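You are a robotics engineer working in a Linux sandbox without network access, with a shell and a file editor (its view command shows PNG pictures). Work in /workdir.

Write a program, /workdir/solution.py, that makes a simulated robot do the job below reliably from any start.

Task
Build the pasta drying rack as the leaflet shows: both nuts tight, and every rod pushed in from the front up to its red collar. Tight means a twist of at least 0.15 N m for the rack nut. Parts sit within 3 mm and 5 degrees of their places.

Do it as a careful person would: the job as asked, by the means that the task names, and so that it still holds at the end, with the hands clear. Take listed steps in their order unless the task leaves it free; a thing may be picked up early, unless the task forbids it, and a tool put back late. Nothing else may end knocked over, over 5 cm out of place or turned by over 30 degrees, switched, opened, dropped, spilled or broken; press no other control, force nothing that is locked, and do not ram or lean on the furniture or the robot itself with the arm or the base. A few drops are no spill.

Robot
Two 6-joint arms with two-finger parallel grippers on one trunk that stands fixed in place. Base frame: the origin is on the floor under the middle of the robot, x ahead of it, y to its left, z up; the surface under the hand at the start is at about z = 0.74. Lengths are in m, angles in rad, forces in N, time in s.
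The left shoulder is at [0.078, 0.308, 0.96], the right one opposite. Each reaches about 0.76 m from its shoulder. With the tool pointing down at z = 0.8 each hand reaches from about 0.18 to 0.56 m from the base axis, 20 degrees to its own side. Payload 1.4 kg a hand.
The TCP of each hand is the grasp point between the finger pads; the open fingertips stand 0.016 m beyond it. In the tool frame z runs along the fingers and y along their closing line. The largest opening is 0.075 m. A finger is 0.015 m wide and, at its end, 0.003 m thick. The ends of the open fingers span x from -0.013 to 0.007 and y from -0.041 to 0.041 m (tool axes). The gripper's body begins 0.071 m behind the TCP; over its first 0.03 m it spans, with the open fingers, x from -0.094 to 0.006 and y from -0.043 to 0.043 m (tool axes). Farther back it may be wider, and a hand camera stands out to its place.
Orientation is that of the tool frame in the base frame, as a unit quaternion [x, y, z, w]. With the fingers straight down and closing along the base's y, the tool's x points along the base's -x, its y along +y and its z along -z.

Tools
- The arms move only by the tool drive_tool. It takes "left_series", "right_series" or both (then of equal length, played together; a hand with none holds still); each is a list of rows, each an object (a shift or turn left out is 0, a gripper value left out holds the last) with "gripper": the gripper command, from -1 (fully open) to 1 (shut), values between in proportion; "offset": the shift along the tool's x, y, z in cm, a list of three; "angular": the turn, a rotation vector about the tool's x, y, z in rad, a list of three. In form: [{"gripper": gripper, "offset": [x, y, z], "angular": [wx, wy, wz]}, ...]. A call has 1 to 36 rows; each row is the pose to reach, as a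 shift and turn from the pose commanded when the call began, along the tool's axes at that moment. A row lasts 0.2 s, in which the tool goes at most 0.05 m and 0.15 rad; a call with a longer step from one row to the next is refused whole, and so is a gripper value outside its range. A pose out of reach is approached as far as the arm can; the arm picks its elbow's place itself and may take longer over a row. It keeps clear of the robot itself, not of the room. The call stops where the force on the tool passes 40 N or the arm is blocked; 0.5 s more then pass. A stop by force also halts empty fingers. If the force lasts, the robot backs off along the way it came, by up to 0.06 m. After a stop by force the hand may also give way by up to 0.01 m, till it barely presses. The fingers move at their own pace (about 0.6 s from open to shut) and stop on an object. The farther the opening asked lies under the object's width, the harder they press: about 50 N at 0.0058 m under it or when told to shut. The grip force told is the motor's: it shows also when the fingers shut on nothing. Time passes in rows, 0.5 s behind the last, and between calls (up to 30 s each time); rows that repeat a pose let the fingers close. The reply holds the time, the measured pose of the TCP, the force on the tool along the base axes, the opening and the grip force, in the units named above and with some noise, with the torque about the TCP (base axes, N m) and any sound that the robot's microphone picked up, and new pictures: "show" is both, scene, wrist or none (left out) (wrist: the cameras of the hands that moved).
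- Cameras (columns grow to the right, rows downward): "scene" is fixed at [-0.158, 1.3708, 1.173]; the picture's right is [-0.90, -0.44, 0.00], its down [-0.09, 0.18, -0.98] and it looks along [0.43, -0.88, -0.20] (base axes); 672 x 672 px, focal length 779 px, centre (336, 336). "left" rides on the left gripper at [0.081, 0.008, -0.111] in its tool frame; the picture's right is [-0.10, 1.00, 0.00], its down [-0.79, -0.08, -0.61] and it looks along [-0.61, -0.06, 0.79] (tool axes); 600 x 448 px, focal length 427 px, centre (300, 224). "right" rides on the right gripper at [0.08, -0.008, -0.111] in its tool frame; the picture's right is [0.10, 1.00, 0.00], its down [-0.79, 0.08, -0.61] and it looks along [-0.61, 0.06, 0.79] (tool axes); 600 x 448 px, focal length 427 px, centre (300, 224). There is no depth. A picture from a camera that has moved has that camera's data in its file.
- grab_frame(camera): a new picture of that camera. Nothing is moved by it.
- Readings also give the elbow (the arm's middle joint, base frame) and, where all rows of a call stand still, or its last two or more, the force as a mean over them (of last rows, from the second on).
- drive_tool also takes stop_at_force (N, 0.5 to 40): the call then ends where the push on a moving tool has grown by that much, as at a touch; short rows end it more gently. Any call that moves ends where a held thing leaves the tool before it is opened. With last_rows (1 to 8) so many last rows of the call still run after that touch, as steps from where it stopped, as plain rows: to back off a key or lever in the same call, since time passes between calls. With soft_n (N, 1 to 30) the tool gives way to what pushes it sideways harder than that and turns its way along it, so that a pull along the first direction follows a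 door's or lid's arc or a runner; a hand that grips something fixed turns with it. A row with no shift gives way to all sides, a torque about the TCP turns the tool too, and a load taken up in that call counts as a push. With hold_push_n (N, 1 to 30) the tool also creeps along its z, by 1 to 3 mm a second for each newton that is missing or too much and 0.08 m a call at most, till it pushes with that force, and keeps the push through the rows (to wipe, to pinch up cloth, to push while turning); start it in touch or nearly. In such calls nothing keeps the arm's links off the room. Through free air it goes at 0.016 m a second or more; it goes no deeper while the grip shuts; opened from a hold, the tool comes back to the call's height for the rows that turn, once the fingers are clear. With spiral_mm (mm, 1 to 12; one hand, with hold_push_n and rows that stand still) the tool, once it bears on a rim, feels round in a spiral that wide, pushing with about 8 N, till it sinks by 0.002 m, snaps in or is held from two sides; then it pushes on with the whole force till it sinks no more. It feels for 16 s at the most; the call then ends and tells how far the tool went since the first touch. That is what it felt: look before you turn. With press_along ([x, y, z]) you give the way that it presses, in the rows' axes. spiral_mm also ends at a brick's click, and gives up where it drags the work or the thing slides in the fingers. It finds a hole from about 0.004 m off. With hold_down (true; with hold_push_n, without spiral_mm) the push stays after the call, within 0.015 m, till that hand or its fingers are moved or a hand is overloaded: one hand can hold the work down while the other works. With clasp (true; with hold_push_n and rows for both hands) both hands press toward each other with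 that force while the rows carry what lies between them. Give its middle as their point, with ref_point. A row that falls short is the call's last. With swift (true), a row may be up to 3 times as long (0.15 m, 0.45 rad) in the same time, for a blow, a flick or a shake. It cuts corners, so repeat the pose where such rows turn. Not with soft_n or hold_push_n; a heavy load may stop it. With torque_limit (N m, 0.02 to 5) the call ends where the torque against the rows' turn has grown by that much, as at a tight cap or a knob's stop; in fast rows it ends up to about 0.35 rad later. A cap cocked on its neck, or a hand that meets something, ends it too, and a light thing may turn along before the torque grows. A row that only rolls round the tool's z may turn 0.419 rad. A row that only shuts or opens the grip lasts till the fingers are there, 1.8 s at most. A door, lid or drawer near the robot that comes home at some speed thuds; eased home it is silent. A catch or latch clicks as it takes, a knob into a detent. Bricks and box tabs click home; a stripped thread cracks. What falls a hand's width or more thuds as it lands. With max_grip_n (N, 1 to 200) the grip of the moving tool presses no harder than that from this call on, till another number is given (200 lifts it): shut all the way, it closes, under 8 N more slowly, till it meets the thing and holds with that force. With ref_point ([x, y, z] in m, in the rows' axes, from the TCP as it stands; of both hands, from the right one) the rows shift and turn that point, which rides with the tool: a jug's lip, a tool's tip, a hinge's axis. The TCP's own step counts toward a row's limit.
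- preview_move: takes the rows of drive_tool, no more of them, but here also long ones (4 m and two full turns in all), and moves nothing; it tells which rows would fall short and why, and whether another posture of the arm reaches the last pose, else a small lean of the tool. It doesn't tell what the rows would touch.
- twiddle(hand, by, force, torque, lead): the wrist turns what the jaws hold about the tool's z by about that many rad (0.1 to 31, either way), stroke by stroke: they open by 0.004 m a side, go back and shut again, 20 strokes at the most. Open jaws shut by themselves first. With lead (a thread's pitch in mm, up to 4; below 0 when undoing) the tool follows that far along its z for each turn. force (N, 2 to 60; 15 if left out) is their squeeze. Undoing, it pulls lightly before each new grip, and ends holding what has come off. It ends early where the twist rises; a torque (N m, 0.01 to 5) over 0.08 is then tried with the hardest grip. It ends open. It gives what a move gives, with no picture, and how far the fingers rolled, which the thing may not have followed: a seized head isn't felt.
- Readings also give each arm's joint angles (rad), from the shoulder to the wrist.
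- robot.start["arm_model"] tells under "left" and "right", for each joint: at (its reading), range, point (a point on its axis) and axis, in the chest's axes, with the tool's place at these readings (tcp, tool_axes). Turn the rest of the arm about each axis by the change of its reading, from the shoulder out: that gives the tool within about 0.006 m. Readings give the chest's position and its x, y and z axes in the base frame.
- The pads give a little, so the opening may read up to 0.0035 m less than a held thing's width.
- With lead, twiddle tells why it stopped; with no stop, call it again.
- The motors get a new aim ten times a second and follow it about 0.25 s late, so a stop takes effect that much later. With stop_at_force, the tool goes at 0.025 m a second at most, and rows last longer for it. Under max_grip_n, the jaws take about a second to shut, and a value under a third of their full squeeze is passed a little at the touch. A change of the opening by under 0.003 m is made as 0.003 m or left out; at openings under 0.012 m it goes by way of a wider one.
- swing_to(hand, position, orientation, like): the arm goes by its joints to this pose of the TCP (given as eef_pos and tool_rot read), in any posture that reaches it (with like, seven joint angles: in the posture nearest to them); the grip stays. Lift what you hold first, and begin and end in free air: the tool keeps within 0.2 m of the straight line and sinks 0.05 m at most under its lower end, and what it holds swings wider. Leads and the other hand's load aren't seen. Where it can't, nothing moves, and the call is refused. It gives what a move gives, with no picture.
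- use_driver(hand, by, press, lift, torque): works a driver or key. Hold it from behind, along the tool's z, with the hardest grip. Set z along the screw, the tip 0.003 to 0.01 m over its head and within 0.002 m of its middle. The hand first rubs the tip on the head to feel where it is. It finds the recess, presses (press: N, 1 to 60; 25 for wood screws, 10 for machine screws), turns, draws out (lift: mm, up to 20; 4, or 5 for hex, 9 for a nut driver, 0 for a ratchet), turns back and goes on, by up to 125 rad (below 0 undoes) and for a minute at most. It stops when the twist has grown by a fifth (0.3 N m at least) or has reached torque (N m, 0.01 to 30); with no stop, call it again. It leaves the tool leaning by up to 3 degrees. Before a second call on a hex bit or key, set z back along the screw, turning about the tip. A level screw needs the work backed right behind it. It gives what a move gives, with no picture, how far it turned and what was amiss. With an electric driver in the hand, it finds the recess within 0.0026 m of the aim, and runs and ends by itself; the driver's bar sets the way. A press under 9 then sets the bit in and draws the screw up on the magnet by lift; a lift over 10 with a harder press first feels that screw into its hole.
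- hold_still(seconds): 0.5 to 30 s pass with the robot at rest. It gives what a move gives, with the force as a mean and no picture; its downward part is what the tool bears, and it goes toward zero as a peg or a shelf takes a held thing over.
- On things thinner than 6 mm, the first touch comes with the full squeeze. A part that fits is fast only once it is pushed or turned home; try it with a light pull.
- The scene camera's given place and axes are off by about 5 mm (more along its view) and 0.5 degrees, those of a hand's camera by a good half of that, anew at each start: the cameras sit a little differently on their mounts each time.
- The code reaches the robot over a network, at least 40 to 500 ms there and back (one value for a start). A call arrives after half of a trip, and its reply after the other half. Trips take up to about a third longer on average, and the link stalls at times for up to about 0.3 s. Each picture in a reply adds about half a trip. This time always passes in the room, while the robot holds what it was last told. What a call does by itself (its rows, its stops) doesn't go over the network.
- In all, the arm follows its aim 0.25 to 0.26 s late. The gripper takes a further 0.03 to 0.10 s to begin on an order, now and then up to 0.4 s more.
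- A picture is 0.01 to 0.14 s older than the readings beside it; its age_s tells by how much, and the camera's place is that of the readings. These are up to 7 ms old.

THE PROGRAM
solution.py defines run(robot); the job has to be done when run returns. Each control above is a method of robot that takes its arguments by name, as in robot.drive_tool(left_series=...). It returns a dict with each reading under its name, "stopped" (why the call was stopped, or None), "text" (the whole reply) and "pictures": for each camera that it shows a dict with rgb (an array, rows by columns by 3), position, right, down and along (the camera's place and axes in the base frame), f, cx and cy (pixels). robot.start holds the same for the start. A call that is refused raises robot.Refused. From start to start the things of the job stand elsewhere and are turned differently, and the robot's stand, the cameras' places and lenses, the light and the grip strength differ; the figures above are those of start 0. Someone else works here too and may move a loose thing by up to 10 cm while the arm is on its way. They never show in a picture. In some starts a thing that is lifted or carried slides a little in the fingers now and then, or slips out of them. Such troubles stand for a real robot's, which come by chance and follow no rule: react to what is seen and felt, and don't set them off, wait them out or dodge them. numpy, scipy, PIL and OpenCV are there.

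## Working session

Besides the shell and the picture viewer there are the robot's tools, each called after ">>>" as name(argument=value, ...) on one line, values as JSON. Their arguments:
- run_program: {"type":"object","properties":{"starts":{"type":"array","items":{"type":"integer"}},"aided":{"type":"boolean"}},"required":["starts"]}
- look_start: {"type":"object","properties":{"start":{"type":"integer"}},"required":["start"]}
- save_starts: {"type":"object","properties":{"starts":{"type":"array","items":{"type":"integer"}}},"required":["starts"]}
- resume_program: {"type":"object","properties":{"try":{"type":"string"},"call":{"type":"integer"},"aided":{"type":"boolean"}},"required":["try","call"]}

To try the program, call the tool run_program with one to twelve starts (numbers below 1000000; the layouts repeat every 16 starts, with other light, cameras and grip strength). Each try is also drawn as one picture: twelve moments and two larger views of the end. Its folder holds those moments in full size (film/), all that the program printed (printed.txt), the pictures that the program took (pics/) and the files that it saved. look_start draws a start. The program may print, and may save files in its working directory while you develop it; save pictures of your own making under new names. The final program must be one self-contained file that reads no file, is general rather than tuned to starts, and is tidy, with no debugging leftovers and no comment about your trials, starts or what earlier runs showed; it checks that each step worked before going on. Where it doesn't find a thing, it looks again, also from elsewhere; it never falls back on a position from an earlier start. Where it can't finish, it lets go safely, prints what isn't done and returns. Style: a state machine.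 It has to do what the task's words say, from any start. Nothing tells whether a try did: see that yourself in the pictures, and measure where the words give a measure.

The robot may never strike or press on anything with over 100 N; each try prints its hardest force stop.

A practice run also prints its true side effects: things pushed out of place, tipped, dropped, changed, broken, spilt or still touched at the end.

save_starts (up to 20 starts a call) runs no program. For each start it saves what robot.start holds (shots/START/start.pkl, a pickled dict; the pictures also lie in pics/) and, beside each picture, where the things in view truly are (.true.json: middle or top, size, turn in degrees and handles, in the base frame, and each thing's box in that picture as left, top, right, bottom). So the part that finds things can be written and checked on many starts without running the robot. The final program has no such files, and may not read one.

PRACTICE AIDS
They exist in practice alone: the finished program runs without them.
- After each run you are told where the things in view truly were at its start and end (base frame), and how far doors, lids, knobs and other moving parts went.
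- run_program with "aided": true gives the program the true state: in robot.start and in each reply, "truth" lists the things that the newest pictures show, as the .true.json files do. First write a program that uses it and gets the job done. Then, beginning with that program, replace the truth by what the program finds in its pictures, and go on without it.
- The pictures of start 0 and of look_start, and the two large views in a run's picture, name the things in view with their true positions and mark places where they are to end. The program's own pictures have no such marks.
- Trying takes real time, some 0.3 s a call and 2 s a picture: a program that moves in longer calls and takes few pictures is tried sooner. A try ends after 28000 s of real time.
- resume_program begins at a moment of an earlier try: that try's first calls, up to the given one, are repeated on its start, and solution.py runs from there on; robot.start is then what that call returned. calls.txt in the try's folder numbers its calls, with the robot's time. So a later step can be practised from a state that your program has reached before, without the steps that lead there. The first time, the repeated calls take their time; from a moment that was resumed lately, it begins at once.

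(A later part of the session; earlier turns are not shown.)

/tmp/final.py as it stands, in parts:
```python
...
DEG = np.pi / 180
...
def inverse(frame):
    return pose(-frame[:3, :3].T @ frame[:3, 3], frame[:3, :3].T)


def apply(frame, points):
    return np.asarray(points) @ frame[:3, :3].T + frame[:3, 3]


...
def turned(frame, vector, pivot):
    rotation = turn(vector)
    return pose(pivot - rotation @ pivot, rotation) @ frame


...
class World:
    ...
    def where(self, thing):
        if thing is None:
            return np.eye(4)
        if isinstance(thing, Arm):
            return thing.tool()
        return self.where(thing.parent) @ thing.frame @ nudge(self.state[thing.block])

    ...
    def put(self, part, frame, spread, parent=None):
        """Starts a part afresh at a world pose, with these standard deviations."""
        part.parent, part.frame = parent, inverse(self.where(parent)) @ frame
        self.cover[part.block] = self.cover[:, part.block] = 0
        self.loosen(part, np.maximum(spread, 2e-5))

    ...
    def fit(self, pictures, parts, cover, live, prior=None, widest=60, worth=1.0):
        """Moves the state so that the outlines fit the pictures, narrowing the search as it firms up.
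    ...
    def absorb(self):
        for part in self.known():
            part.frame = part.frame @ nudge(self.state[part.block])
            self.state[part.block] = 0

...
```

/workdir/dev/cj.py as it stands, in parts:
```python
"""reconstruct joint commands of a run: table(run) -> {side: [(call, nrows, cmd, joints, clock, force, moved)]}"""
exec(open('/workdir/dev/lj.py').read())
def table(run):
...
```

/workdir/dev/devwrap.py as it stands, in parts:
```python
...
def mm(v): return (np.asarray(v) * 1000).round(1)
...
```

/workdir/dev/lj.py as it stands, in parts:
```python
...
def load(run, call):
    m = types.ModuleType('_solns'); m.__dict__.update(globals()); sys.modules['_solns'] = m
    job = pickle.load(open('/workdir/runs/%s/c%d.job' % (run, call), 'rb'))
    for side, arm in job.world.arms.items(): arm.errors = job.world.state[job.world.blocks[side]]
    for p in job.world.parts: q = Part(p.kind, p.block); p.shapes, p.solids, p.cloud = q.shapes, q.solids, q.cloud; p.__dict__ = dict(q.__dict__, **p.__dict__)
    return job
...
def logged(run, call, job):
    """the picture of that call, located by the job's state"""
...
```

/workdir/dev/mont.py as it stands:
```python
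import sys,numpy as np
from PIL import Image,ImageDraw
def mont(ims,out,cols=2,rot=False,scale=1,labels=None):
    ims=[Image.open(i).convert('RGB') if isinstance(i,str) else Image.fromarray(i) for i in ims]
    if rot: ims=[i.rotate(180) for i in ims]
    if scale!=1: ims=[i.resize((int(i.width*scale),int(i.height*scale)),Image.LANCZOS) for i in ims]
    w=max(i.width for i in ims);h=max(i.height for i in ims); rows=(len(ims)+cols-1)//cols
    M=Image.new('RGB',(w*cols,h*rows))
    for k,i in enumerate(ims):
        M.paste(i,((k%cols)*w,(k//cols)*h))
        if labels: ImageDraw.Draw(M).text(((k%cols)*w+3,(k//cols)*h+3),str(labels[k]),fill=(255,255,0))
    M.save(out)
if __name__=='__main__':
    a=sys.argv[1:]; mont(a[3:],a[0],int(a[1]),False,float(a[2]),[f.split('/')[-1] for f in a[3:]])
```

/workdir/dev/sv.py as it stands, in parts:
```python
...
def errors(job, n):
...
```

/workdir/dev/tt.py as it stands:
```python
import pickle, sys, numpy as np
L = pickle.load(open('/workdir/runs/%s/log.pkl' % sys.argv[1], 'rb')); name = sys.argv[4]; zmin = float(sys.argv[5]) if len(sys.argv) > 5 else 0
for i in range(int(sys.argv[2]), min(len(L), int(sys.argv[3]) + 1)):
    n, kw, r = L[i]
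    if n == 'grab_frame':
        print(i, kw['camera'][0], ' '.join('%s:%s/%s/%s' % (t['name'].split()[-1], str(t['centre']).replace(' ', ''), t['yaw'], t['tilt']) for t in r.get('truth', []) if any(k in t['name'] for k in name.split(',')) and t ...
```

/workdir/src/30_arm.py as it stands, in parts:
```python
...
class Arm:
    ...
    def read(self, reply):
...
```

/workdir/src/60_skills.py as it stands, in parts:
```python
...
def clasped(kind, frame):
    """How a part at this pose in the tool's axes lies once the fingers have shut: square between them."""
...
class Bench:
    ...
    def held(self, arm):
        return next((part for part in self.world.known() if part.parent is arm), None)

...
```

```bash
cd /workdir; grep -v "^   feed\|^aim\|^admit" runs/038_start128/dbg.txt | sed -n 1,72p | cut -c1-200; python3 dev/mont.py /tmp/m.png 3 0.8 runs/038_start128/fit/{006,007,008,009,010,011}.jpg
```

```text
===== SURVEY call 0 t 0.0
seat left [ 0.  -0.4  7.   0.8  0.5  1.3] Tally(matched=70, expected=70, visible=72)
seat right [-2.6 -0.5  4.  -0.4 -3.1 -1. ] Tally(matched=24, expected=60, visible=72)
base 1.0395887778965212 [ 0.36  -0.015]
===== SHIFT call 39 t 69.0
strain 0.0
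===== POST call 39 t 69.0
pick post left cost 0.00 [  0.   0. 170.] 35.0
  pic 1 c42 left jump [ 0.4  1.3 -0.5] [0.07 0.2  0.17] 0.3s base:52/67/67 rest:12/12/16 post:42/42/44,13/14/21 nut:5/5/5
confirm post (42, 42, 44)
  pic 2 c44 left jump [ 0.1  0.4 -0. ] [-0.03 -0.01  0.  ] 0.2s base:44/61/61 rest:13/13/17 post:44/44/45,5/5/16
confirm post (44, 44, 45)
grasp post left width 25.5 miss [ 1.  -1.3  1.5]
  pic 3 c51 left jump [0.1 0.4 0. ] [ 0.01 -0.01  0.01] 0.4s base:45/59/59 rest:10/10/14 post:23/23/25
      held post est-true [-0.4  1.1  1.5] true [0.5, 0.162, 0.903] -68.0 0 inhand [ 98.1   2.5 136. ] [-0.83  0.52  0.53]
#### DROP post [389.  172.7 803.9] call 52
  pic 4 c57 left jump [ 0.2 -0.5 -0. ] [ 0.03 -0.04 -0.18] 0.3s rest:40/40/40 post:24/28/28,92/93/93
      held post est-true [-1.2  0.7 19.3] true [0.381, 0.171, 0.889] 0.0 1 inhand [101.5   2.3 133.6] [-0.8   0.82  0.53]
  pic 5 c58 scene jump [-0.1  0.4  0.1] [-0.01  0.02  0.  ] 0.4s base:59/62/62 beam:112/113/113 rest:52/53/53 post:66/68/93,52/52/52 nut:23/26/26,7/8/8
      held post est-true [-1.   0.7 18.8] true [0.381, 0.171, 0.889] 0.0 1 inhand [100.6   2.3 134.9] [-0.87  0.1   0.43]
doubts [2.5]
watch right off -5.08 rise 22 0.05
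  pic 6 c60 right jump [ 0.  -1.2 -0.7] [-0.06 -0.06  0.08] 0.3s base:39/58/59 beam:23/35/39 rest:34/34/42 post:35/37/67 nut:23/24/26
      held post est-true [-0.   0.7 18. ] true [0.38, 0.171, 0.889] 0.0 1 inhand [100.6   2.2 135.3] [-0.96 -0.03  0.22]
doubts [1.6]
watch right off 39.02 rise 10 0.05
  pic 7 c62 right jump [-0.5 -0.4 -0.3] [-0.04  0.05  0.06] 0.3s base:31/39/39 beam:29/29/29 rest:21/21/28 post:35/35/67 nut:23/26/29
      held post est-true [-0.1  0.7 18.1] true [0.38, 0.171, 0.889] 0.0 1 inhand [100.5   2.2 135.2] [-0.93 -0.06  0.23]
doubts [1.3]
watch right off 1.66 rise 22 0.05
  pic 8 c64 right jump [0.  0.2 0.3] [ 0.02  0.07 -0.03] 0.3s base:41/55/57 beam:61/65/71 rest:19/19/28 post:29/30/70 nut:15/16/18
      held post est-true [-0.3  0.6 18.1] true [0.38, 0.171, 0.889] 0.0 1 inhand [100.5   2.  135.1] [-0.9  -0.05  0.19]
  pic 9 c72 right jump [ 0.1  0.  -0.2] [-0.01  0.01  0.01] 0.2s base:41/51/51 beam:63/68/72 rest:19/19/28 post:35/36/73 nut:15/15/18
      held post est-true [-0.5  1.1 18.4] true [0.383, 0.171, 0.877] 0.0 0 inhand [100.5   2.  135.1] [-0.93 -0.08  0.15]
line up post 0.9
lowered post [0. 0. 0.] left 16.7 2.7
  pic 10 c91 right jump [ 0.1 -0.  -0.1] [-0.02 -0.01  0.  ] 0.3s base:39/46/49 beam:65/67/72 rest:19/20/29 post:34/35/73 nut:16/16/19
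      held post est-true [-0.5 -0.1 17.9] true [0.384, 0.172, 0.877] 0.0 1 inhand [101.6   1.  134.5] [-0.69  0.3  -0.01]
line up post 0.3
lowered post [0. 0. 0.] left 16.4 1.9
  pic 11 c105 right jump [-0.   0.  -0.1] [-0.    0.02 -0.  ] 0.3s base:41/48/49 beam:63/68/72 rest:21/21/30 post:36/36/73 nut:16/16/19
      held post est-true [-0.1 -0.3 17. ] true [0.384, 0.172, 0.878] 0.0 1 inhand [103.   -0.1 133.7] [-0.5   0.7  -0.25]
line up post 1.9
  pic 12 c113 right jump [-0.   0.  -0.1] [-0.    0.   -0.01] 0.1s base:41/47/49 beam:63/68/72 rest:21/22/30 post:38/38/73 nut:19/19/22
      held post est-true [-0.3  1.  17.4] true [0.384, 0.171, 0.877] -1.0 1 inhand [103.5  -0.5 133.6] [-0.45  0.78 -0.34]
line up post 1.7
  pic 13 c121 right jump [0.1 0.  0.1] [ 0.02 -0.01 -0.01] 0.1s base:39/47/49 beam:62/66/71 rest:21/22/30 post:36/37/73 nut:18/19/22
      held post est-true [-0.2  0.  17.6] true [0.384, 0.172, 0.877] -1.0 1 inhand [103.9  -0.6 133.4] [-0.45  0.87 -0.38]
line up post 1.6
  pic 14 c129 right jump [ 0. -0. -0.] [-0.    0.01 -0.01] 0.1s base:38/47/49 beam:61/66/70 rest:21/21/30 post:35/36/73 nut:20/20/23
      held post est-true [-0.1  0.  17.6] true [0.384, 0.172, 0.877] -1.0 1 inhand [104.2  -0.6 133.3] [-0.48  0.95 -0.42]
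line up post 1.6
lowered post [1.8 0.  0. ] left 15.8 1.4
  pic 15 c148 right jump [-0. -0.  0.] [-0.    0.01 -0.  ] 0.3s base:41/47/49 beam:63/66/70 rest:21/22/30 post:36/36/72 nut:18/19/22
      held post est-true [-1.1 -1.  16.4] true [0.385, 0.172, 0.879] -1.0 1 inhand [105.1  -1.1 132.7] [-0.29  1.46 -0.54]
line up post 3.5
  pic 16 c156 right jump [-0. -0. -0.] [-0.01  0.01 -0.  ] 0.1s base:42/49/50 beam:61/65/70 rest:21/22/30 post:36/37/71 nut:18/19/22
      held post est-true [-0.6 -0.3 16.1] true [0.384, 0.172, 0.88] 0.0 1 inhand [105.6  -1.3 132.3] [-0.23  1.65 -0.6 ]
line up post 2.8
  pic 17 c164 right jump [0. 0. 0.] [ 0.   -0.01 -0.  ] 0.1s base:41/48/50 beam:61/64/69 rest:20/20/30 post:35/36/71 nut:16/17/20
      held post est-true [-0.3 -0.4 16.5] true [0.383, 0.172, 0.879] -1.0 1 inhand [105.8  -1.4 132.3] [-0.22  1.75 -0.63]
line up post 2.1
  pic 18 c172 right jump [ 0. -0. -0.] [-0.  0. -0.] 0.1s base:41/48/50 beam:63/66/69 rest:21/22/30 post:36/37/72 nut:16/17/20
      held post est-true [-0.1 -0.7 16.4] true [0.383, 0.172, 0.879] -1.0 1 inhand [106.   -1.4 132.3] [-0.23  1.81 -0.63]
line up post 2.3
lowered post [-1.8 -0.  -0. ] left 15.3 2.0
  pic 19 c191 right jump [ 0.  -0.  -0.2] [-0.02  0.01 -0.01] 0.3s base:40/47/49 beam:63/66/69 rest:21/22/30 post:37/37/73 nut:17/18/20
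      held post est-true [-0.5 -0.1 16. ] true [0.384, 0.172, 0.879] -1.0 1 inhand [107.4  -2.9 131.5] [ 0.04  2.2  -0.86]
line up post 2.7
  pic 20 c199 right jump [ 0.  -0.  -0.1] [ 0.   -0.   -0.01] 0.1s base:41/48/50 beam:62/66/69 rest:20/21/30 post:38/38/73 nut:17/17/20
      held post est-true [-0.7 -0.  16.3] true [0.384, 0.172, 0.879] -1.0 1 inhand [107.8  -3.  131.4] [ 0.03  2.26 -0.93]
line up post 2.4
```

View /tmp/m.png

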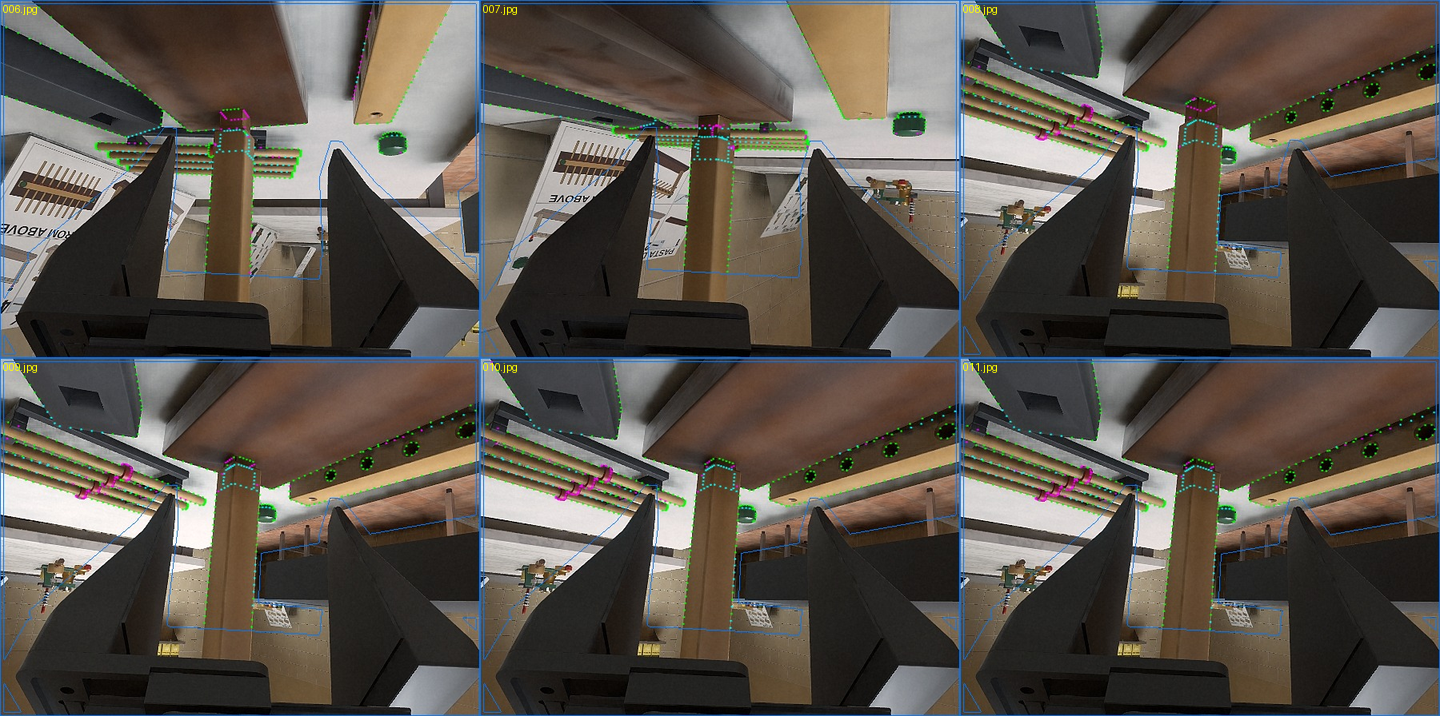

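```bash
cd /workdir; python3 dev/mont.py /tmp/m.png 3 0.75 runs/038_start128/fit/{031,034,035,043,045,046}.jpg; for r in runs/036_*; do grep -A3 "^watch" $r/dbg.txt | grep "pic" | head -0; done; grep -h -B1 -A4 "^doubts" runs/036_start11[2-5]/dbg.txt | grep -v "^--" | head -60 | cut -c1-170
```

```text
  pic 5 c54 scene jump [-0.1  0.  -0.2] [-0.   -0.01 -0.  ] 0.7s base:52/54/54 beam:132/132/132 rest:53/53/53 post:79/80/92,52/52/52 nut:7/10/10,23/27/27
doubts [1.6]
watch right off -4.94 rise 22 0.05
  pic 6 c56 right jump [-0.3 -1.4  0.2] [ 0.04 -0.09  0.1 ] 0.5s base:50/55/55 beam:19/36/38 rest:29/29/38 post:53/54/67 nut:22/25/26
doubts [1.1]
watch right off 39.16 rise 10 0.05
  pic 7 c58 right jump [-0.8 -0.2 -0.5] [-0.07  0.1   0.03] 0.3s base:32/37/38 beam:27/27/27 rest:21/21/27 post:51/53/68 nut:24/26/29
doubts [0.9]
watch right off 1.79 rise 22 0.05
  pic 8 c60 right jump [0.4 0.4 0.5] [ 0.12 -0.   -0.02] 1.6s base:31/54/58 beam:69/76/80 rest:17/17/26 post:60/61/69 nut:21/23/25
  pic 9 c65 right jump [0.  0.1 0. ] [ 0.01 -0.    0.01] 0.3s base:37/47/50 beam:67/76/80 rest:17/17/26 post:65/66/73 nut:23/24/28
line up post 0.7
  pic 17 c96 scene jump [-0.   0.1 -0. ] [-0.   -0.01 -0.  ] 0.5s base:52/54/54 beam:132/132/132 rest:57/57/57 post:82/82/90,55/61/80 nut:7/10/10,23/27/27
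doubts [4.1]
watch left off 4.43 rise 22 0.05
  pic 18 c98 left jump [ 0.4  0.3 -0.5] [ 0.17 -0.03  0.02] 0.6s base:51/56/56 beam:12/12/12 post:47/50/68 nut:16/17/17
doubts [1.9]
watch left off -2.18 rise 35 0.11
  pic 19 c100 left jump [-0.6  0.  -0.3] [ 0.12 -0.12 -0.1 ] 0.4s base:55/59/59 rest:31/31/31 post:71/72/77 nut:8/8/8
doubts [0.8]
  pic 20 c105 left jump [-0.1 -0.  -0. ] [ 0.   -0.01  0.01] 0.2s base:47/50/50 rest:31/31/31 post:71/72/80 nut:8/8/8
line up post 0.5
   feed left 12.3 force 0.0 [-4.8  1.5 -2.2]
   feed left 6.7 force 0.0 [-1.1 -0.3  1.4]
  pic 35 c156 scene jump [0. 0. 0.] [ 0. -0.  0.] 0.3s base:47/50/50 beam:73/73/73 rest:57/57/57 post:84/85/94,69/70/79 nut:22/26/26,23/27/27
doubts [1.7 1.5]
watch right off 0.0 rise 10 0
  pic 36 c158 right jump [ 0.1 -0.   0.3] [-0.08  0.05 -0.06] 0.2s beam:38/40/40 rest:27/28/29 post:24/24/24
doubts [1.2 1.3]
watch right off 17.17 rise 22 0
  pic 37 c160 right jump [0.1 0.  0. ] [-0.01 -0.04 -0.04] 0.2s base:13/13/13 beam:50/53/53 rest:81/81/86 post:29/29/29
doubts [1.  1.1]
watch right off -10.33 rise 22 0
  pic 38 c162 right jump [-0.  0. -0.] [ 0.06  0.01 -0.03] 0.4s base:34/47/47 beam:45/45/46 rest:57/59/68 post:30/30/30,15/16/16 nut:20/25/25
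  pic 39 c165 right jump [ 0.  -0.1  0. ] [ 0.    0.01 -0.  ] 0.3s base:34/47/47 beam:43/46/49 rest:58/60/68 post:28/28/28,16/16/16 nut:20/25/25
line up beam 0.5
  pic 51 c207 scene jump [-0.   0.1  0.1] [0. 0. 0.] 0.5s base:48/50/50 beam:96/102/126 rest:57/57/57 post:77/78/86,62/71/80 nut:22/26/26,5/6/6
doubts [1.7]
watch right off -5.19 rise 10 0.05
  pic 52 c209 right jump [-0. -0. -0.] [ 0.   -0.    0.01] 0.2s beam:37/37/48 post:13/14/16 nut:3/15/18
  pic 53 c210 right jump [0. 0. 0.] [-0.   -0.01  0.  ] 0.9s beam:34/37/48 post:14/16/16 nut:3/16/18
  pic 54 c211 scene jump [-0.   0.1  0. ] [0. 0. 0.] 0.4s base:47/50/50 beam:92/99/123 rest:57/57/57 post:77/77/86,64/70/80 nut:23/26/26,5/8/8
recovered nut [-3.7  1.1  1.9] [ 1.75 16.2   0.05] (33, 34, 43) from (19, 39, 41)
doubts [1.7]
watch right off 43.11 rise 10 0.05
  pic 56 c214 right jump [-0.5  0.2 -0.1] [-0.01  0.    0.02] 0.3s beam:68/72/78 post:18/19/19 nut:7/9/17
  pic 57 c217 right jump [ 0.2 -0.  -0. ] [-0.   -0.    0.01] 0.1s beam:67/71/77 post:17/19/19 nut:10/11/14
line up nut 0.8
  pic 73 c366 scene jump [0. 0. 0.] [ 0.  0. -0.] 0.5s base:47/50/50 beam:86/89/111 rest:57/57/57 post:77/78/86,65/71/80 nut:3/4/4,25/28/28
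doubts [2.2]
watch left off -8.71 rise 10 0.11
  pic 74 c368 left jump [0.2 0.1 0.1] [-0.01 -0.05  0.05] 0.2s beam:35/37/53 nut:7/8/11
doubts [2.]
watch left off -44.51 rise 10 0.19
  pic 75 c370 left jump [-0.2  0.  -0.1] [ 0.06  0.03 -0.06] 0.3s beam:72/100/111 post:34/34/34 nut:13/13/14
  pic 76 c374 left jump [-0.   0.1  0. ] [-0.01  0.   -0.01] 0.2s beam:76/102/112 post:33/33/33 nut:14/14/15
line up nut 0.4
  pic 89 c502 scene jump [-0.  0.  0.] [ 0. -0. -0.] 0.3s base:41/43/43 beam:9/9/12 rest:57/57/57 post:75/77/84,11/11/12 nut:3/3/3 rod:3/3/3
doubts [3.9]
watch left off -5.57 rise 10 0.11
```

View /tmp/m.png

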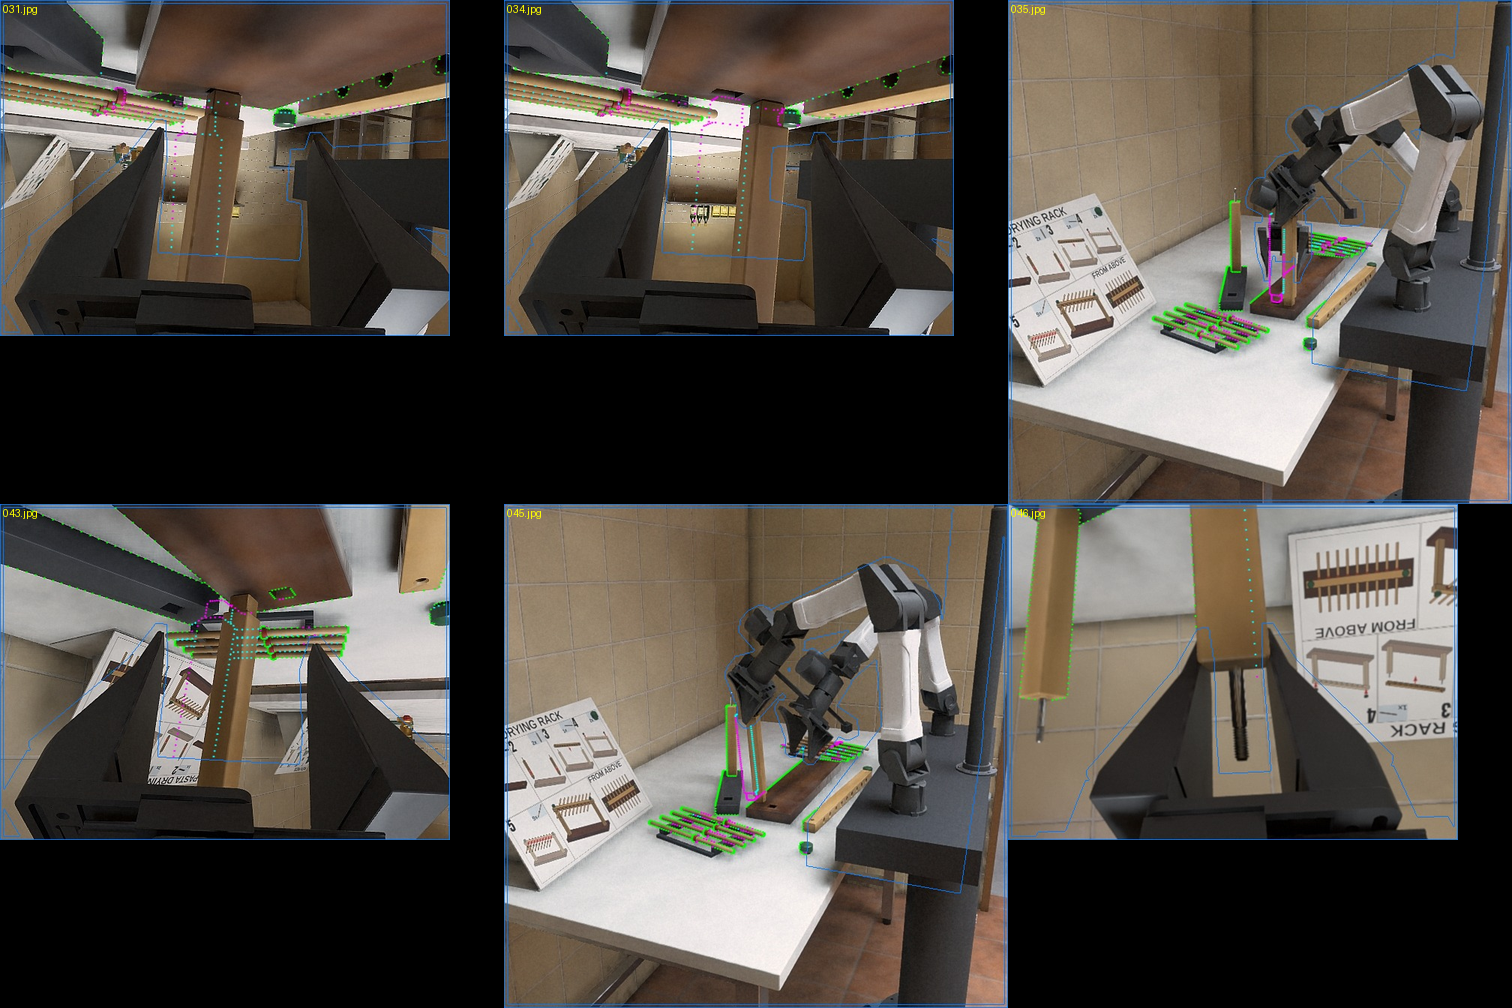

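```bash
cd /workdir; cat dev/lj.py; sed -n 1,247p src/20_vision.py
```

```text
"""offline: load a dumped job; robot calls raise Stop"""
exec(open('/workdir/dev/off.py').read())
import types, time
class Stop(Exception): pass
class Rec:
    Refused = KeyError; n = 0; clock = 0
    def __setstate__(s, d): s.__dict__.update(d)
    def drive_tool(s, **k): raise Stop('drive')
    def grab_frame(s, **k): raise Stop('grab')
def dump_job(*a): pass
def load(run, call):
    m = types.ModuleType('_solns'); m.__dict__.update(globals()); sys.modules['_solns'] = m
    job = pickle.load(open('/workdir/runs/%s/c%d.job' % (run, call), 'rb'))
    for side, arm in job.world.arms.items(): arm.errors = job.world.state[job.world.blocks[side]]
    for p in job.world.parts: q = Part(p.kind, p.block); p.shapes, p.solids, p.cloud = q.shapes, q.solids, q.cloud; p.__dict__ = dict(q.__dict__, **p.__dict__)
    return job
_logs = {}
def logged(run, call, job):
    """the picture of that call, located by the job's state"""
    if run not in _logs: _logs.clear(); _logs[run] = pickle.load(open('/workdir/runs/%s/log.pkl' % run, 'rb'))
    n, kw, r = _logs[run][call]
    if n != 'grab_frame': return None
    c = kw['camera']; d = dict(r['pictures'][c]); d['rgb'] = cv2.imdecode(d['rgb'], 1); w = job.world
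    p = Picture(c, d, w.casts[c]); arm = w.arms.get(c)
    if arm: p.posture = arm.solve(p.told @ inverse(arm.seat), arm.joints, arm.nominal, margin=-0.5), arm.play
    for k in range(call, -1, -1):
        rr = _logs[run][k][2]
        if 'left_joint angles' in rr:
            for a in w.arms.values(): a.read(rr)
            break
    w.locate(p); w.mask(p); p.truth = r.get('truth'); return p
def gaps(space, joints):
    hulls = space.arm.hulls(joints, space.opening); out = {}
    out['pts'] = space.gap_of(np.vstack([apply(frame, hull.points) for frame, hull in hulls[:8] + hulls[9:]]))
    out['cloud'] = [hull.distance(apply(inverse(frame), space.cloud)) for frame, hull in hulls]
    out['partner'] = [hull.distance(apply(inverse(frame), space.partner_cloud)) - 0.01 for frame, hull in hulls]
    out['self'] = hulls[8][1].distance(apply(inverse(hulls[8][0]) @ hulls[-1][0], hulls[-1][1].points))
    return {k: mm(v).tolist() for k, v in out.items()}
# ---------------------------------------------------------------- pictures and outlines

def likeness(colours, kind):
    """How well white-balanced colours fit a material, from 0 to 1."""
    red, green, blue = (colours[..., i] + 3 for i in range(3))
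    warm, yellow = np.log(red / green), np.log(green / blue)
    if kind == "wood":
        return ramp(yellow, 0.15, 0.3) * ramp(warm, 0.05, 0.12) * ramp(warm - yellow, 0.05, -0.05)
    if kind == "lit wood":
        return likeness(colours, "wood") * ramp(red, 100, 130)
    if kind == "brown":
        return (ramp(warm, 0.05, 0.18) * ramp(warm - yellow, -0.12, 0.0) * ramp(red, 190, 150)
                * ramp(warm - yellow, 0.8, 0.6))
    if kind == "red":
        return ramp(warm, 0.5, 0.75) * ramp(warm - yellow, 0.35, 0.55)
    if kind == "green":
        return ramp(warm, -0.15, -0.35) * ramp(yellow, -0.05, 0.05)
    if kind == "greenish":
        return ramp(warm, 0.06, -0.15) * ramp(green, 150, 110)
    return ramp(np.abs(warm), 0.2, 0.1) * ramp(np.abs(yellow), 0.25, 0.15) * ramp(green, 115, 85)


def camera_pose(data):
    axes = Rotation.from_matrix(np.array([data["right"], data["down"], data["along"]]).T)
    return pose(data["position"], axes.as_matrix())


class Picture:
    def __init__(self, camera, data, cast=1.0):
        self.camera = camera
        self.focal = data["f"]
        self.centre = np.array([data["cx"], data["cy"]]) - 0.5
        self.told = self.frame = camera_pose(data)
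        self.posture = None
        self.image = (np.asarray(data["rgb"]) / cast).astype(np.float32)
        self.depth = np.zeros(self.image.shape[:2], np.float32)

    def colour_cast(self):
        """The tint of the white table top."""
        grid = np.mgrid[0.22:0.6:0.004, -0.5:0.5:0.004, TABLE:TABLE + 1].T[0]
        colours = self.sample(self.project(apply(inverse(self.frame), grid)), self.image).reshape(-1, 3)
        top = colours.max(1)
        grey = colours[(colours.min(1) > 0.75 * top) & (top > 90) & (top < 252)]
        if len(grey) < 100:
            return 1.0
        grey = grey[grey[:, 2] >= np.percentile(grey[:, 2], 60)]
        return np.median(grey / grey.mean(1, keepdims=True), 0)

    def project(self, points):
        """Pixels of points that are given in the camera's axes."""
        return self.centre + self.focal * points[..., :2] / np.maximum(points[..., 2:], 1e-3)

    def sample(self, pixels, layer):
        return cv2.remap(layer, pixels.astype(np.float32), None, cv2.INTER_LINEAR)

    def is_free(self, pixels, depths):
        """Whether what lies at these pixels and depths is in the picture and not behind the robot."""
        column, row = (np.clip(pixels[..., i].round().astype(int), 0, self.depth.shape[1 - i] - 1) for i in range(2))
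        return (self.depth[row, column] > depths) & (depths > 0.03)

    def covered_by(self, points):
        """Which pixels a convex body covers, and its least depth."""
        points, covered = apply(inverse(self.frame), points), np.zeros(self.depth.shape, np.uint8)
        front, back = points[points[:, 2] > 0.02], points[points[:, 2] <= 0.02]
        if len(front):
            share = (front[:, None, 2:] - 0.02) / (front[:, None, 2:] - back[:, 2:])
            cut = (front[:, None] + share * (back - front[:, None])).reshape(-1, 3)
            cv2.fillConvexPoly(covered, cv2.convexHull(self.project(np.vstack([front, cut])).round().astype(np.int32)), 1)
        return covered > 0, points[:, 2].min()

    def mask_out(self, hulls):
        """Notes for each pixel how near the robot comes in it."""
        self.depth[:] = 0
        self.depth[2:-2, 2:-2] = 10
        for covered, depth in map(self.covered_by, hulls):
            self.depth[covered] = np.minimum(self.depth[covered], depth)
        self.depth = cv2.erode(self.depth, np.ones((7, 7), np.uint8))

    def find_edges(self, pixels, depths, normals, shape, reaches):
        """Offsets and scores of the best edges of a material along each normal, within its reach, and
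        whether no edge can be expected there since the background is of the same colour."""
        reach = np.ceil(reaches.max())
        along = np.arange(-reach - 4, reach + 4.01, 0.5)
        line = pixels[:, None] + along[:, None] * normals[:, None]
        tangents = normals[:, None, ::-1] * [1, -1]
        colours = sum(self.sample(line + k * tangents, self.image) for k in (-1.5, 0, 1.5)) / 3
        colours = cv2.GaussianBlur(colours, (5, 1), 1.0)
        slope = np.linalg.norm(colours[:, 9:-7] - colours[:, 7:-9], axis=2)
        alike = likeness(colours, shape.kind)
        score = ramp(slope / (colours[:, 8:-8].mean(2) + 20), 0.02, 0.2) ** 0.5
        score *= (alike[:, 1:-15] + alike[:, 3:-13]) / 2
        if shape.outer:
            score *= 1 - 0.45 * (alike[:, 15:-1] + alike[:, 13:-3])
        else:
            score *= colours[:, 4:-12].mean(2) > colours[:, 12:-4].mean(2)
        peak = np.zeros(slope.shape, bool)
        peak[:, 1:-1] = (slope[:, 1:-1] >= slope[:, :-2]) & (slope[:, 1:-1] > slope[:, 2:])
        peak &= slope >= 0.6 * cv2.dilate(slope, np.ones((1, 11), np.uint8))
        peak &= self.is_free(line[:, 8:-8], depths[:, None]) & (np.abs(along[8:-8]) <= reaches[:, None] + 1)
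        fine = np.zeros_like(slope)
        bend = np.minimum(slope[:, :-2] - 2 * slope[:, 1:-1] + slope[:, 2:], -1e-6)
        fine[:, 1:-1] = 0.25 * (slope[:, :-2] - slope[:, 2:]) / bend
        best = np.argsort(-score * peak, 1)[:, :4]
        inside, outside = alike[:, len(along) // 2 - 6], alike[:, len(along) // 2 + 6]
        return (np.take_along_axis(along[8:-8] + fine * peak, best, 1), np.take_along_axis(score * peak, best, 1),
                shape.outer & (inside > 0.4) & (outside > 0.4))


class Shape:
    """A piece of a part. outline(eye) gives edge points, their directions and outward directions."""
    outer = True
    half = None

    def __init__(self, kind, frame):
        self.kind, self.frame = kind, frame

    def hides(self, eye, points):
        rays = points - eye + 1e-12
        near, far = (-self.half - eye) / rays, (self.half - eye) / rays
        enter, leave = np.minimum(near, far).max(1), np.maximum(near, far).min(1)
        return (enter < leave) & (leave > 0) & (enter < 1 - 0.002 / np.linalg.norm(rays, axis=1))

    def distance(self, points):
        excess = np.abs(points) - self.half
        return np.linalg.norm(np.maximum(excess, 0), axis=1) + np.minimum(excess.max(1), 0)

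    def corners(self, frame):
        return apply(frame @ self.frame, corners(-self.half, self.half))

    def cloud(self):
        ticks = [np.linspace(-h, h, int(2 * h / 0.012) + 2) for h in self.half]
        points = np.array(list(itertools.product(*ticks)))
        return points[(np.abs(np.abs(points) - self.half) < 1e-9).sum(1) >= 2]


class Box(Shape):
    """The sides of a glossy box mirror the table, so only the edges of its top count."""

    def __init__(self, kind, size, centre=(0, 0, 0), bevel=0.0015, spacing=0.007, glossy=False):
        super().__init__(kind, pose(centre))
        self.half, self.bevel, self.spacing, self.glossy = np.array(size) / 2, bevel, spacing, glossy

    def outline(self, eye):
        pieces = []
        for k, a, b in itertools.product(range(3), (-1, 1), (-1, 1)):
            i, j = (k + 1) % 3, (k + 2) % 3
            along, out = np.eye(3)[k], a * np.eye(3)[i] + b * np.eye(3)[j]
            middle = out * (self.half - self.bevel)
            facing = (out * eye - self.half)[[i, j]] / norm(eye - middle)
            if facing.min() > 0 or facing.max() < 0.12 or (self.glossy and out[2] <= 0):
                continue
            normal = unit(cross(along, middle - eye))
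            normal *= np.sign(normal @ out)
            count = max(4, int(2 * self.half[k] / self.spacing))
            steps = np.linspace(-1, 1, count)[:, None] * (self.half[k] - 0.003)
            pieces.append((middle + self.bevel * normal + steps * along,
                           np.tile(along, (count, 1)), np.tile(normal, (count, 1))))
        return pieces


class Cylinder(Shape):
    def __init__(self, kind, radius, low, high, axes=None, bevel=0.0):
        super().__init__(kind, pose(rotation=axes) @ pose((0, 0, (low + high) / 2)))
        self.radius, self.bevel = radius, bevel
        self.half = np.array([0.9 * radius, 0.9 * radius, (high - low) / 2])

    def outline(self, eye):
        toward, half = heading(eye), self.half[2]
        wide = np.arccos(min(1, self.radius / (np.hypot(*eye[:2]) + 1e-9)))
        count = max(3, int(half / 0.0035))
        heights = np.linspace(-1, 1, count)[:, None] * (half - min(0.003, half / 2))
        pieces = []
        for angle in (toward - wide, toward + wide):
            out = np.tile([np.cos(angle), np.sin(angle), 0], (count, 1))
            pieces.append((out * self.radius + heights * EZ, np.tile(EZ, (count, 1)), out))
        for end in (-1, 1):
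            facing = end * eye[2] > half
            angles = toward + (np.linspace(wide + 0.4, 2 * np.pi - wide - 0.4, 9) if facing
                               else np.linspace(-wide, wide, 7) * 0.7)
            out = np.stack([np.cos(angles), np.sin(angles), 0 * angles], 1)
            pieces.append((out * (self.radius - self.bevel) + end * half * EZ, cross(EZ, out), out + end * EZ))
        return pieces


class Opening(Shape):
    """The rims of a row of holes, square or round, along x in a face whose normal is the frame's z."""
    outer = False

    def __init__(self, kind, width, frame, places, square=False):
        super().__init__(kind, frame)
        angles = np.repeat(np.arange(4), 5) * np.pi / 2 if square else np.arange(8) * np.pi / 4
        self.out = np.stack([np.cos(angles), np.sin(angles), 0 * angles], 1)
        self.rim = self.out * width / 2
        if square:
            self.rim += np.tile(np.linspace(-0.32, 0.32, 5), 4)[:, None] * width * cross(EZ, self.out)
        self.middles, self.width = np.outer(places, EX), width
        self.steepest = 0.3 if square else 0.62

    def outline(self, eye):
        return [(middle + self.rim, cross(EZ, self.out), -self.out) for middle in self.middles
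                if unit(eye - middle)[2] > self.steepest and norm(eye - middle) < 45 * self.width]


class Fingers(Shape):
    """The outline of the fully open fingers, in the tool's axes, as the hand's own camera sees it."""
    EDGES = np.array([((-0.0657, 0.0429, -0.035), (-0.0302, 0.0404, 0.003)),
                      ((0.0006, 0.0441, 0.0169), (0.0002, 0.0481, -0.0036)),
                      ((0.0002, 0.0481, -0.0036), (0.0011, 0.0608, -0.0364))])

    def outline(self, eye):
        return [(np.linspace(*edge * [1, sign, 1], 16)[2:-2], np.tile((edge[1] - edge[0]) * [1, sign, 1], (12, 1)),
                 np.tile(out * sign * EY, (12, 1))) for sign in (-1, 1) for edge, out in zip(self.EDGES, (-1, 1, 1))]


def shapes_of(kind):
    """Base, beam, rest and rod have their origin in the middle and their length along x; a post has it
    at its shoulder and a nut at its foot, with z up."""
    lengthwise = turn(np.pi / 2 * EY)
    if kind == "base":
        return [Box("brown", BASE_SIZE, bevel=0.001, glossy=True),
                Opening("brown", SOCKET, pose(BASE_SIZE[2] / 2 * EZ), (-HALF_SPAN, HALF_SPAN), square=True)]
    if kind == "beam":
        shapes = [Box("wood", BEAM_SIZE)]
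        for quarter in range(4):
            places, width, depth = (HOLES, HOLE_WIDTH, BEAM_SIZE[1]) if quarter % 2 else (
                (-HALF_SPAN, HALF_SPAN), BORE_WIDTH, BEAM_SIZE[2])
            face = pose(rotation=turn(quarter * np.pi / 2 * EX)) @ pose((depth / 2 - CHAMFER) * EZ)
            shapes.append(Opening("wood", width, face, places))
        return shapes
    if kind == "fingers":
        return [Fingers("dark", np.eye(4))]
    if kind == "rest":
        return [Box("dark", REST_SIZE)]
    if kind == "post":
        return [Box("wood", (POST_SIDE, POST_SIDE, POST_LENGTH), (0, 0, POST_LENGTH / 2), 0.002, 0.005),
                Box("wood", (TENON_SIDE, TENON_SIDE, TENON_LENGTH), (0, 0, -TENON_LENGTH / 2), 0.0015, 0.003),
                Cylinder(None, STUD_RADIUS, POST_LENGTH, POST_LENGTH + STUD_LENGTH)]
    if kind == "nut":
        return [Cylinder("greenish", NUT_RADIUS, 0.0053, 0.017), Cylinder("greenish", 0.0097, 0, 0.004),
                Cylinder(None, 0.008, 0.017, NUT_HEIGHT)]
    return [Cylinder("wood", ROD_RADIUS, -ROD_HALF, ROD_HALF, lengthwise, 0.001),
            Cylinder("red", COLLAR_RADIUS, COLLAR_BACK, COLLAR_FRONT, lengthwise)]


ROBOT_STAND = [Box(None, (0.26, 0.9, 0.08), (0.035, 0, 0.82)), Box(None, (0.09, 0.09, 0.8), (-0.05, 0, 1.25))]
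KEEP_OUT = ROBOT_STAND + [Box(None, (0.12, 0.1, 0.06), (0.06, side * 0.308, 0.88)) for side in (-1, 1)]
STAND_CLOUD = np.vstack([apply(solid.frame, solid.cloud()) for solid in ROBOT_STAND])
```

```bash
cd /workdir; ls runs/038_start128/*.job | head -20; cat > /tmp/t1.py <<'E'
exec(open('/workdir/dev/lj.py').read())
run='038_start128'
job=load(run,287); w=job.world
pics=[logged(run,c,job) for c in (287,286,285)]
part=job.held(w.arms['left']); arm=part.parent
frame=w.where(part); cover=w.cover.copy(); f0=part.frame
print('true',[t for t in pics[1].truth if 'post' in t['name']])
print('est', mm(apply(frame,(0,0,.104))), frame[:3,2], 'base', mm(w.where(job.base)[:3,3]), [t['centre'] for t in pics[1].truth if 'base' in t['name']])
tool=arm.tool(); spread=np.array([0.004, 0.0005, 0.004, 0.01, 0.06, 0.01])
print('inhand pivot', mm(apply(inverse(frame), tool[:3,3])))
def tryit(g,s,tag):
    w.cover=cover.copy(); w.put(part,g,s,arm); w.cover=w.fit(pics,[part],w.cover,False,worth=1/3); w.absorb()
    T=w.where(part); print(tag, tuple(part.seen), mm(apply(T,(0,0,.104))), T[:3,2].round(3), mm(apply(inverse(T), tool[:3,3])))
    part.frame=f0
tryit(tool@inverse(arm.grip.frame), spread/2,'nominal')
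for a in (0,-14,14,-28,28): tryit(turned(frame,a*DEG*tool[:3,1],tool[:3,3]),spread,a)
for a in (0,-14,14,-28,28): tryit(turned(tool@clasped('post',inverse(tool)@frame),a*DEG*tool[:3,1],tool[:3,3]),spread,('cl',a))
E
python3 /tmp/t1.py 2>&1 | tail -20
```

```text
runs/038_start128/c0.job
runs/038_start128/c241.job
runs/038_start128/c247.job
runs/038_start128/c272.job
runs/038_start128/c287.job
runs/038_start128/c301.job
runs/038_start128/c315.job
runs/038_start128/c329.job
runs/038_start128/c39.job
true [{'name': 'rack post', 'centre': [0.427, 0.162, 0.891], 'size': [0.026, 0.026, 0.244], 'yaw': 0.0, 'tilt': 6, 'foot_top_z': [0.769, 1.014]}, {'name': 'rack post', 'centre': [0.567, -0.005, 0.87], 'size': [0.026, 0.026, 0.244], 'yaw': -69.0, 'tilt': 0, 'foot_top_z': [0.748, 0.992]}, {'name': 'post rest', 'centre': [0.534, 0.079, 0.753], 'size': [0.26, 0.056, 0.026], 'yaw': -69.0, 'tilt': 0, 'foot_top_z': [0.74, 0.766]}]
est [406.1 168.8 894.7] [ 0.1126 -0.0054  0.9936] base [330.6  -2.8 754. ] [[0.381, -0.014, 0.754]]
inhand pivot [-22.1   5.  182. ]
nominal (17, 129, 197) [398.1 174.1 908. ] [-0.071 -0.008  0.997] [ -0.4  -0.1 170.9]
0 (70, 133, 212) [393.1 170.6 891. ] [ 0.224 -0.015  0.975] [-18.8   4.  185.5]
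-14 (9, 149, 198) [425.7 167.1 903.4] [-0.16   0.002  0.987] [-21.    6.  179.7]
14 (42, 138, 218) [393.5 170.  890.9] [ 0.279 -0.013  0.96 ] [-23.9   4.5 184.3]
-28 (9, 122, 189) [438.1 168.2 908. ] [-0.326  0.003  0.945] [-20.9   4.9 181.9]
28 (13, 161, 206) [370.9 170.1 896.3] [ 0.554 -0.013  0.832] [-25.    4.4 181.6]
('cl', 0) (59, 129, 206) [390.6 174.7 893.6] [ 0.223 -0.013  0.975] [-15.8  -0.4 183.6]
('cl', -14) (26, 168, 213) [426.1 175.5 899.6] [-0.145 -0.012  0.989] [-21.8  -1.5 183.1]
('cl', 14) (38, 137, 211) [392.1 174.6 892.8] [ 0.29  -0.013  0.957] [-22.9  -0.5 182.7]
('cl', -28) (30, 139, 182) [435.5 176.  906.1] [-0.308 -0.017  0.951] [-19.3  -1.5 182.5]
('cl', 28) (19, 159, 199) [366.8 174.3 897.6] [ 0.565 -0.016  0.825] [-22.1   0.2 182.4]
```

```bash
cd /workdir; python3 dev/tt.py 038_start128 0 330 base 2>&1 | cut -c1-150 | awk 'NR%4==1' | head -30
```

```text
3 s base:[0.381,-0.014,0.754]/89.0/0
11 l base:[0.381,-0.014,0.754]/89.0/0
19 l base:[0.381,-0.014,0.754]/89.0/0
27 r base:[0.381,-0.014,0.754]/89.0/0
35 r base:[0.381,-0.014,0.754]/89.0/0
44 l base:[0.381,-0.014,0.754]/89.0/0
60 r base:[0.381,-0.014,0.754]/89.0/0
91 r base:[0.381,-0.014,0.754]/89.0/0
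129 r base:[0.381,-0.014,0.754]/89.0/0
172 r base:[0.381,-0.014,0.754]/89.0/0
215 r base:[0.381,-0.014,0.754]/89.0/0
249 l base:[0.381,-0.014,0.754]/89.0/0
256 r base:[0.381,-0.014,0.754]/89.0/0
270 r base:[0.381,-0.014,0.754]/89.0/0
278 s base:[0.381,-0.014,0.754]/89.0/0
282 l base:[0.381,-0.014,0.754]/89.0/0
287 l base:[0.381,-0.014,0.754]/89.0/0
294 s base:[0.381,-0.014,0.754]/89.0/0
299 r base:[0.381,-0.014,0.754]/89.0/0
306 s base:[0.381,-0.014,0.754]/89.0/0
310 l base:[0.381,-0.014,0.754]/89.0/0
315 l base:[0.381,-0.014,0.754]/89.0/0
322 s base:[0.381,-0.014,0.754]/89.0/0
327 r base:[0.381,-0.014,0.754]/89.0/0
```

```bash
cd /workdir; cat > /tmp/t2.py <<'E'
exec(open('/workdir/dev/lj.py').read())
import glob,re
for run in sorted(glob.glob('runs/038_*')):
    run=run[5:]
    calls=sorted(int(os.path.basename(f)[1:-4]) for f in glob.glob('runs/%s/c*.job'%run))
    log=pickle.load(open('runs/%s/log.pkl'%run,'rb'))
    tb=[t['centre'] for t in log[0][2]['truth'] if 'base' in t['name']][0]
    for c in (calls[1],calls[-1]):
        job=load(run,c); w=job.world
        print(run,c,'gauge',mm(w.where(job.base)[:3,3]-tb),'L',mm(job.arms[0].errors[:11]),'R',mm(job.arms[1].errors[:5]))
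E
python3 /tmp/t2.py 2>&1 | tail -22
```

```text
Traceback (most recent call last):
  File "/tmp/t2.py", line 5, in <module>
    calls=sorted(int(os.path.basename(f)[1:-4]) for f in glob.glob('runs/%s/c*.job'%run))
  File "/tmp/t2.py", line 5, in <genexpr>
    calls=sorted(int(os.path.basename(f)[1:-4]) for f in glob.glob('runs/%s/c*.job'%run))
                     ^^
NameError: name 'os' is not defined. Did you forget to import 'os'?
```

```bash
cd /workdir; sed -i 's/import glob,re/import glob,re,os/' /tmp/t2.py; python3 /tmp/t2.py 2>&1 | tail -22
```

```text
038_start128 39 gauge [6.8 0.9 0.1] L [ -8.    0.5   0.   -0.8 -14.1   0.2 -13.7   0.7 -62.4  11.   19.9] R [ 16.2  -1.7  -5.2  -0.5 -22.5]
038_start128 329 gauge [-54.4  14.3   0. ] L [-64.1  18.1  -0.5   1.  -13.8  15.3  -9.3  -4.2 -58.4  12.2  -4.3] R [-49.6  16.3  -4.3  -1.7 -23.1]
038_start129 39 gauge [ 1.6 -1.4 -0.1] L [ -2.7   1.6  -1.7   3.9 -16.8 -11.6  -5.   -6.2 -18.1 -43.5  22.2] R [  6.9  -0.8  -3.3  -1.2 -27. ]
038_start129 529 gauge [-14.7  85.   -0.2] L [-19.7  14.7  -2.6   3.  -20.4  14.7   4.5  -9.9 -20.  -41.7  35.2] R [-23.7  10.7  -3.2  -4.  -30.5]
038_start130 39 gauge [ 2.4 -1.3 -0.1] L [-12.2  -0.6  -0.2  -3.2 -16.4  11.8  -8.7   9.2 -70.4  21.7 -12.8] R [ 20.7  -0.4   1.1  -4.6 -15.7]
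038_start130 227 gauge [ 5.9 -6.6 -0.1] L [ -8.8  -4.8   1.2  -2.7 -16.5  15.1  -3.7   5.6 -69.2  23.9 -11.5] R [ 25.4  -5.1  -3.3  -4.6 -15. ]
038_start131 39 gauge [ 5.6  2.  -0.1] L [ -1.9   0.6  -2.7  -1.4 -17.1   4.8  -3.5  -6.9 -19.8  29.7   8.7] R [  5.4   0.5  -2.7  -1.4 -25.8]
038_start131 182 gauge [ 3.3 -3.6 -0. ] L [ -3.7  -3.4  -2.2  -1.  -14.6   8.4  -2.3 -10.2 -18.1  30.1   8. ] R [  2.   -4.5  -2.7  -1.  -24.9]
038_start133 39 gauge [0.4 0.9 0.2] L [ -8.8  -3.1   0.1   0.1 -12.1  -1.3  -7.7  -1.  -39.6  10.7 -18.2] R [  6.1   1.2  -1.2   0.1 -17.6]
038_start133 853 gauge [16.  -5.6 -0. ] L [-10.   -7.5  -0.5  -1.9 -16.3   4.   -2.9  -2.9 -40.8   9.1 -20.7] R [  3.7  -4.2  -7.3   1.7 -20.4]
038_start135 39 gauge [ 5.7 -0.1 -0.1] L [  9.9   2.   -2.2  -0.9  -9.5  -5.3  -9.7  -4.9  23.  -18.9  41.2] R [  0.2  -3.2   1.   -1.7 -16.7]
038_start135 249 gauge [ 3.7 -1.7 -0.1] L [  9.4   2.1  -0.5  -0.2 -11.1  -0.   -2.8   0.2  15.9 -19.1  41.8] R [ -2.7  -4.2   1.2  -1.1 -16.2]
038_start137 39 gauge [-0.6  0.2 -0.1] L [  5.2  -2.5  -4.5  -3.2 -25.2  11.4   2.   -5.5  23.   42.3 -18.2] R [  2.5   2.   -2.6  -0.6 -17.6]
038_start137 337 gauge [-0.7  0.5  0. ] L [  4.9  -1.9  -1.9  -3.2 -25.   13.2   6.1  -0.5  13.3  45.1 -12.6] R [  3.3   1.1  -0.4  -0.9 -15.7]
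038_start138 39 gauge [ 0.1  2.2 -0.1] L [ 14.3   2.   -2.3   1.8 -17.2   6.9  -0.9   4.2  61.5  29.5   8.4] R [  6.6   1.3  -0.1   0.7 -22.1]
038_start138 82 gauge [ 0.2  2.1 -0.1] L [ 14.5   2.3  -2.6   1.4 -17.1   8.2   0.3   1.4  62.   30.1   8.2] R [  6.    1.8  -0.2   1.  -22.4]
038_start139 39 gauge [10.1  2.  -0.1] L [  6.2   1.4  -5.3   1.7 -14.3 -11.6  -3.  -23.9   8.5 -21.1   8.8] R [ -2.8  -2.6   0.5  -4.7 -21.9]
038_start139 202 gauge [ 7.1  1.7 -0. ] L [  3.6   2.2  -4.2   2.  -16.   -9.   -3.1 -14.2  -1.2 -19.4  14.2] R [ -6.   -3.7   0.1  -4.3 -21.2]
038_start141 39 gauge [ 7.4  5.2 -0. ] L [ 12.8   3.2  -3.5  -1.8 -15.    0.4  -1.5 -12.8  34.6  13.9  -0. ] R [ -6.7  -4.2   1.8  -3.  -14.5]
038_start141 331 gauge [-1.4  5.3 -0. ] L [ -0.3  -1.8  -3.6  -0.6 -16.1 -15.5   2.9 -11.2  33.7  12.7  -2.8] R [-11.9  -8.7   1.   -2.3 -22.7]
```

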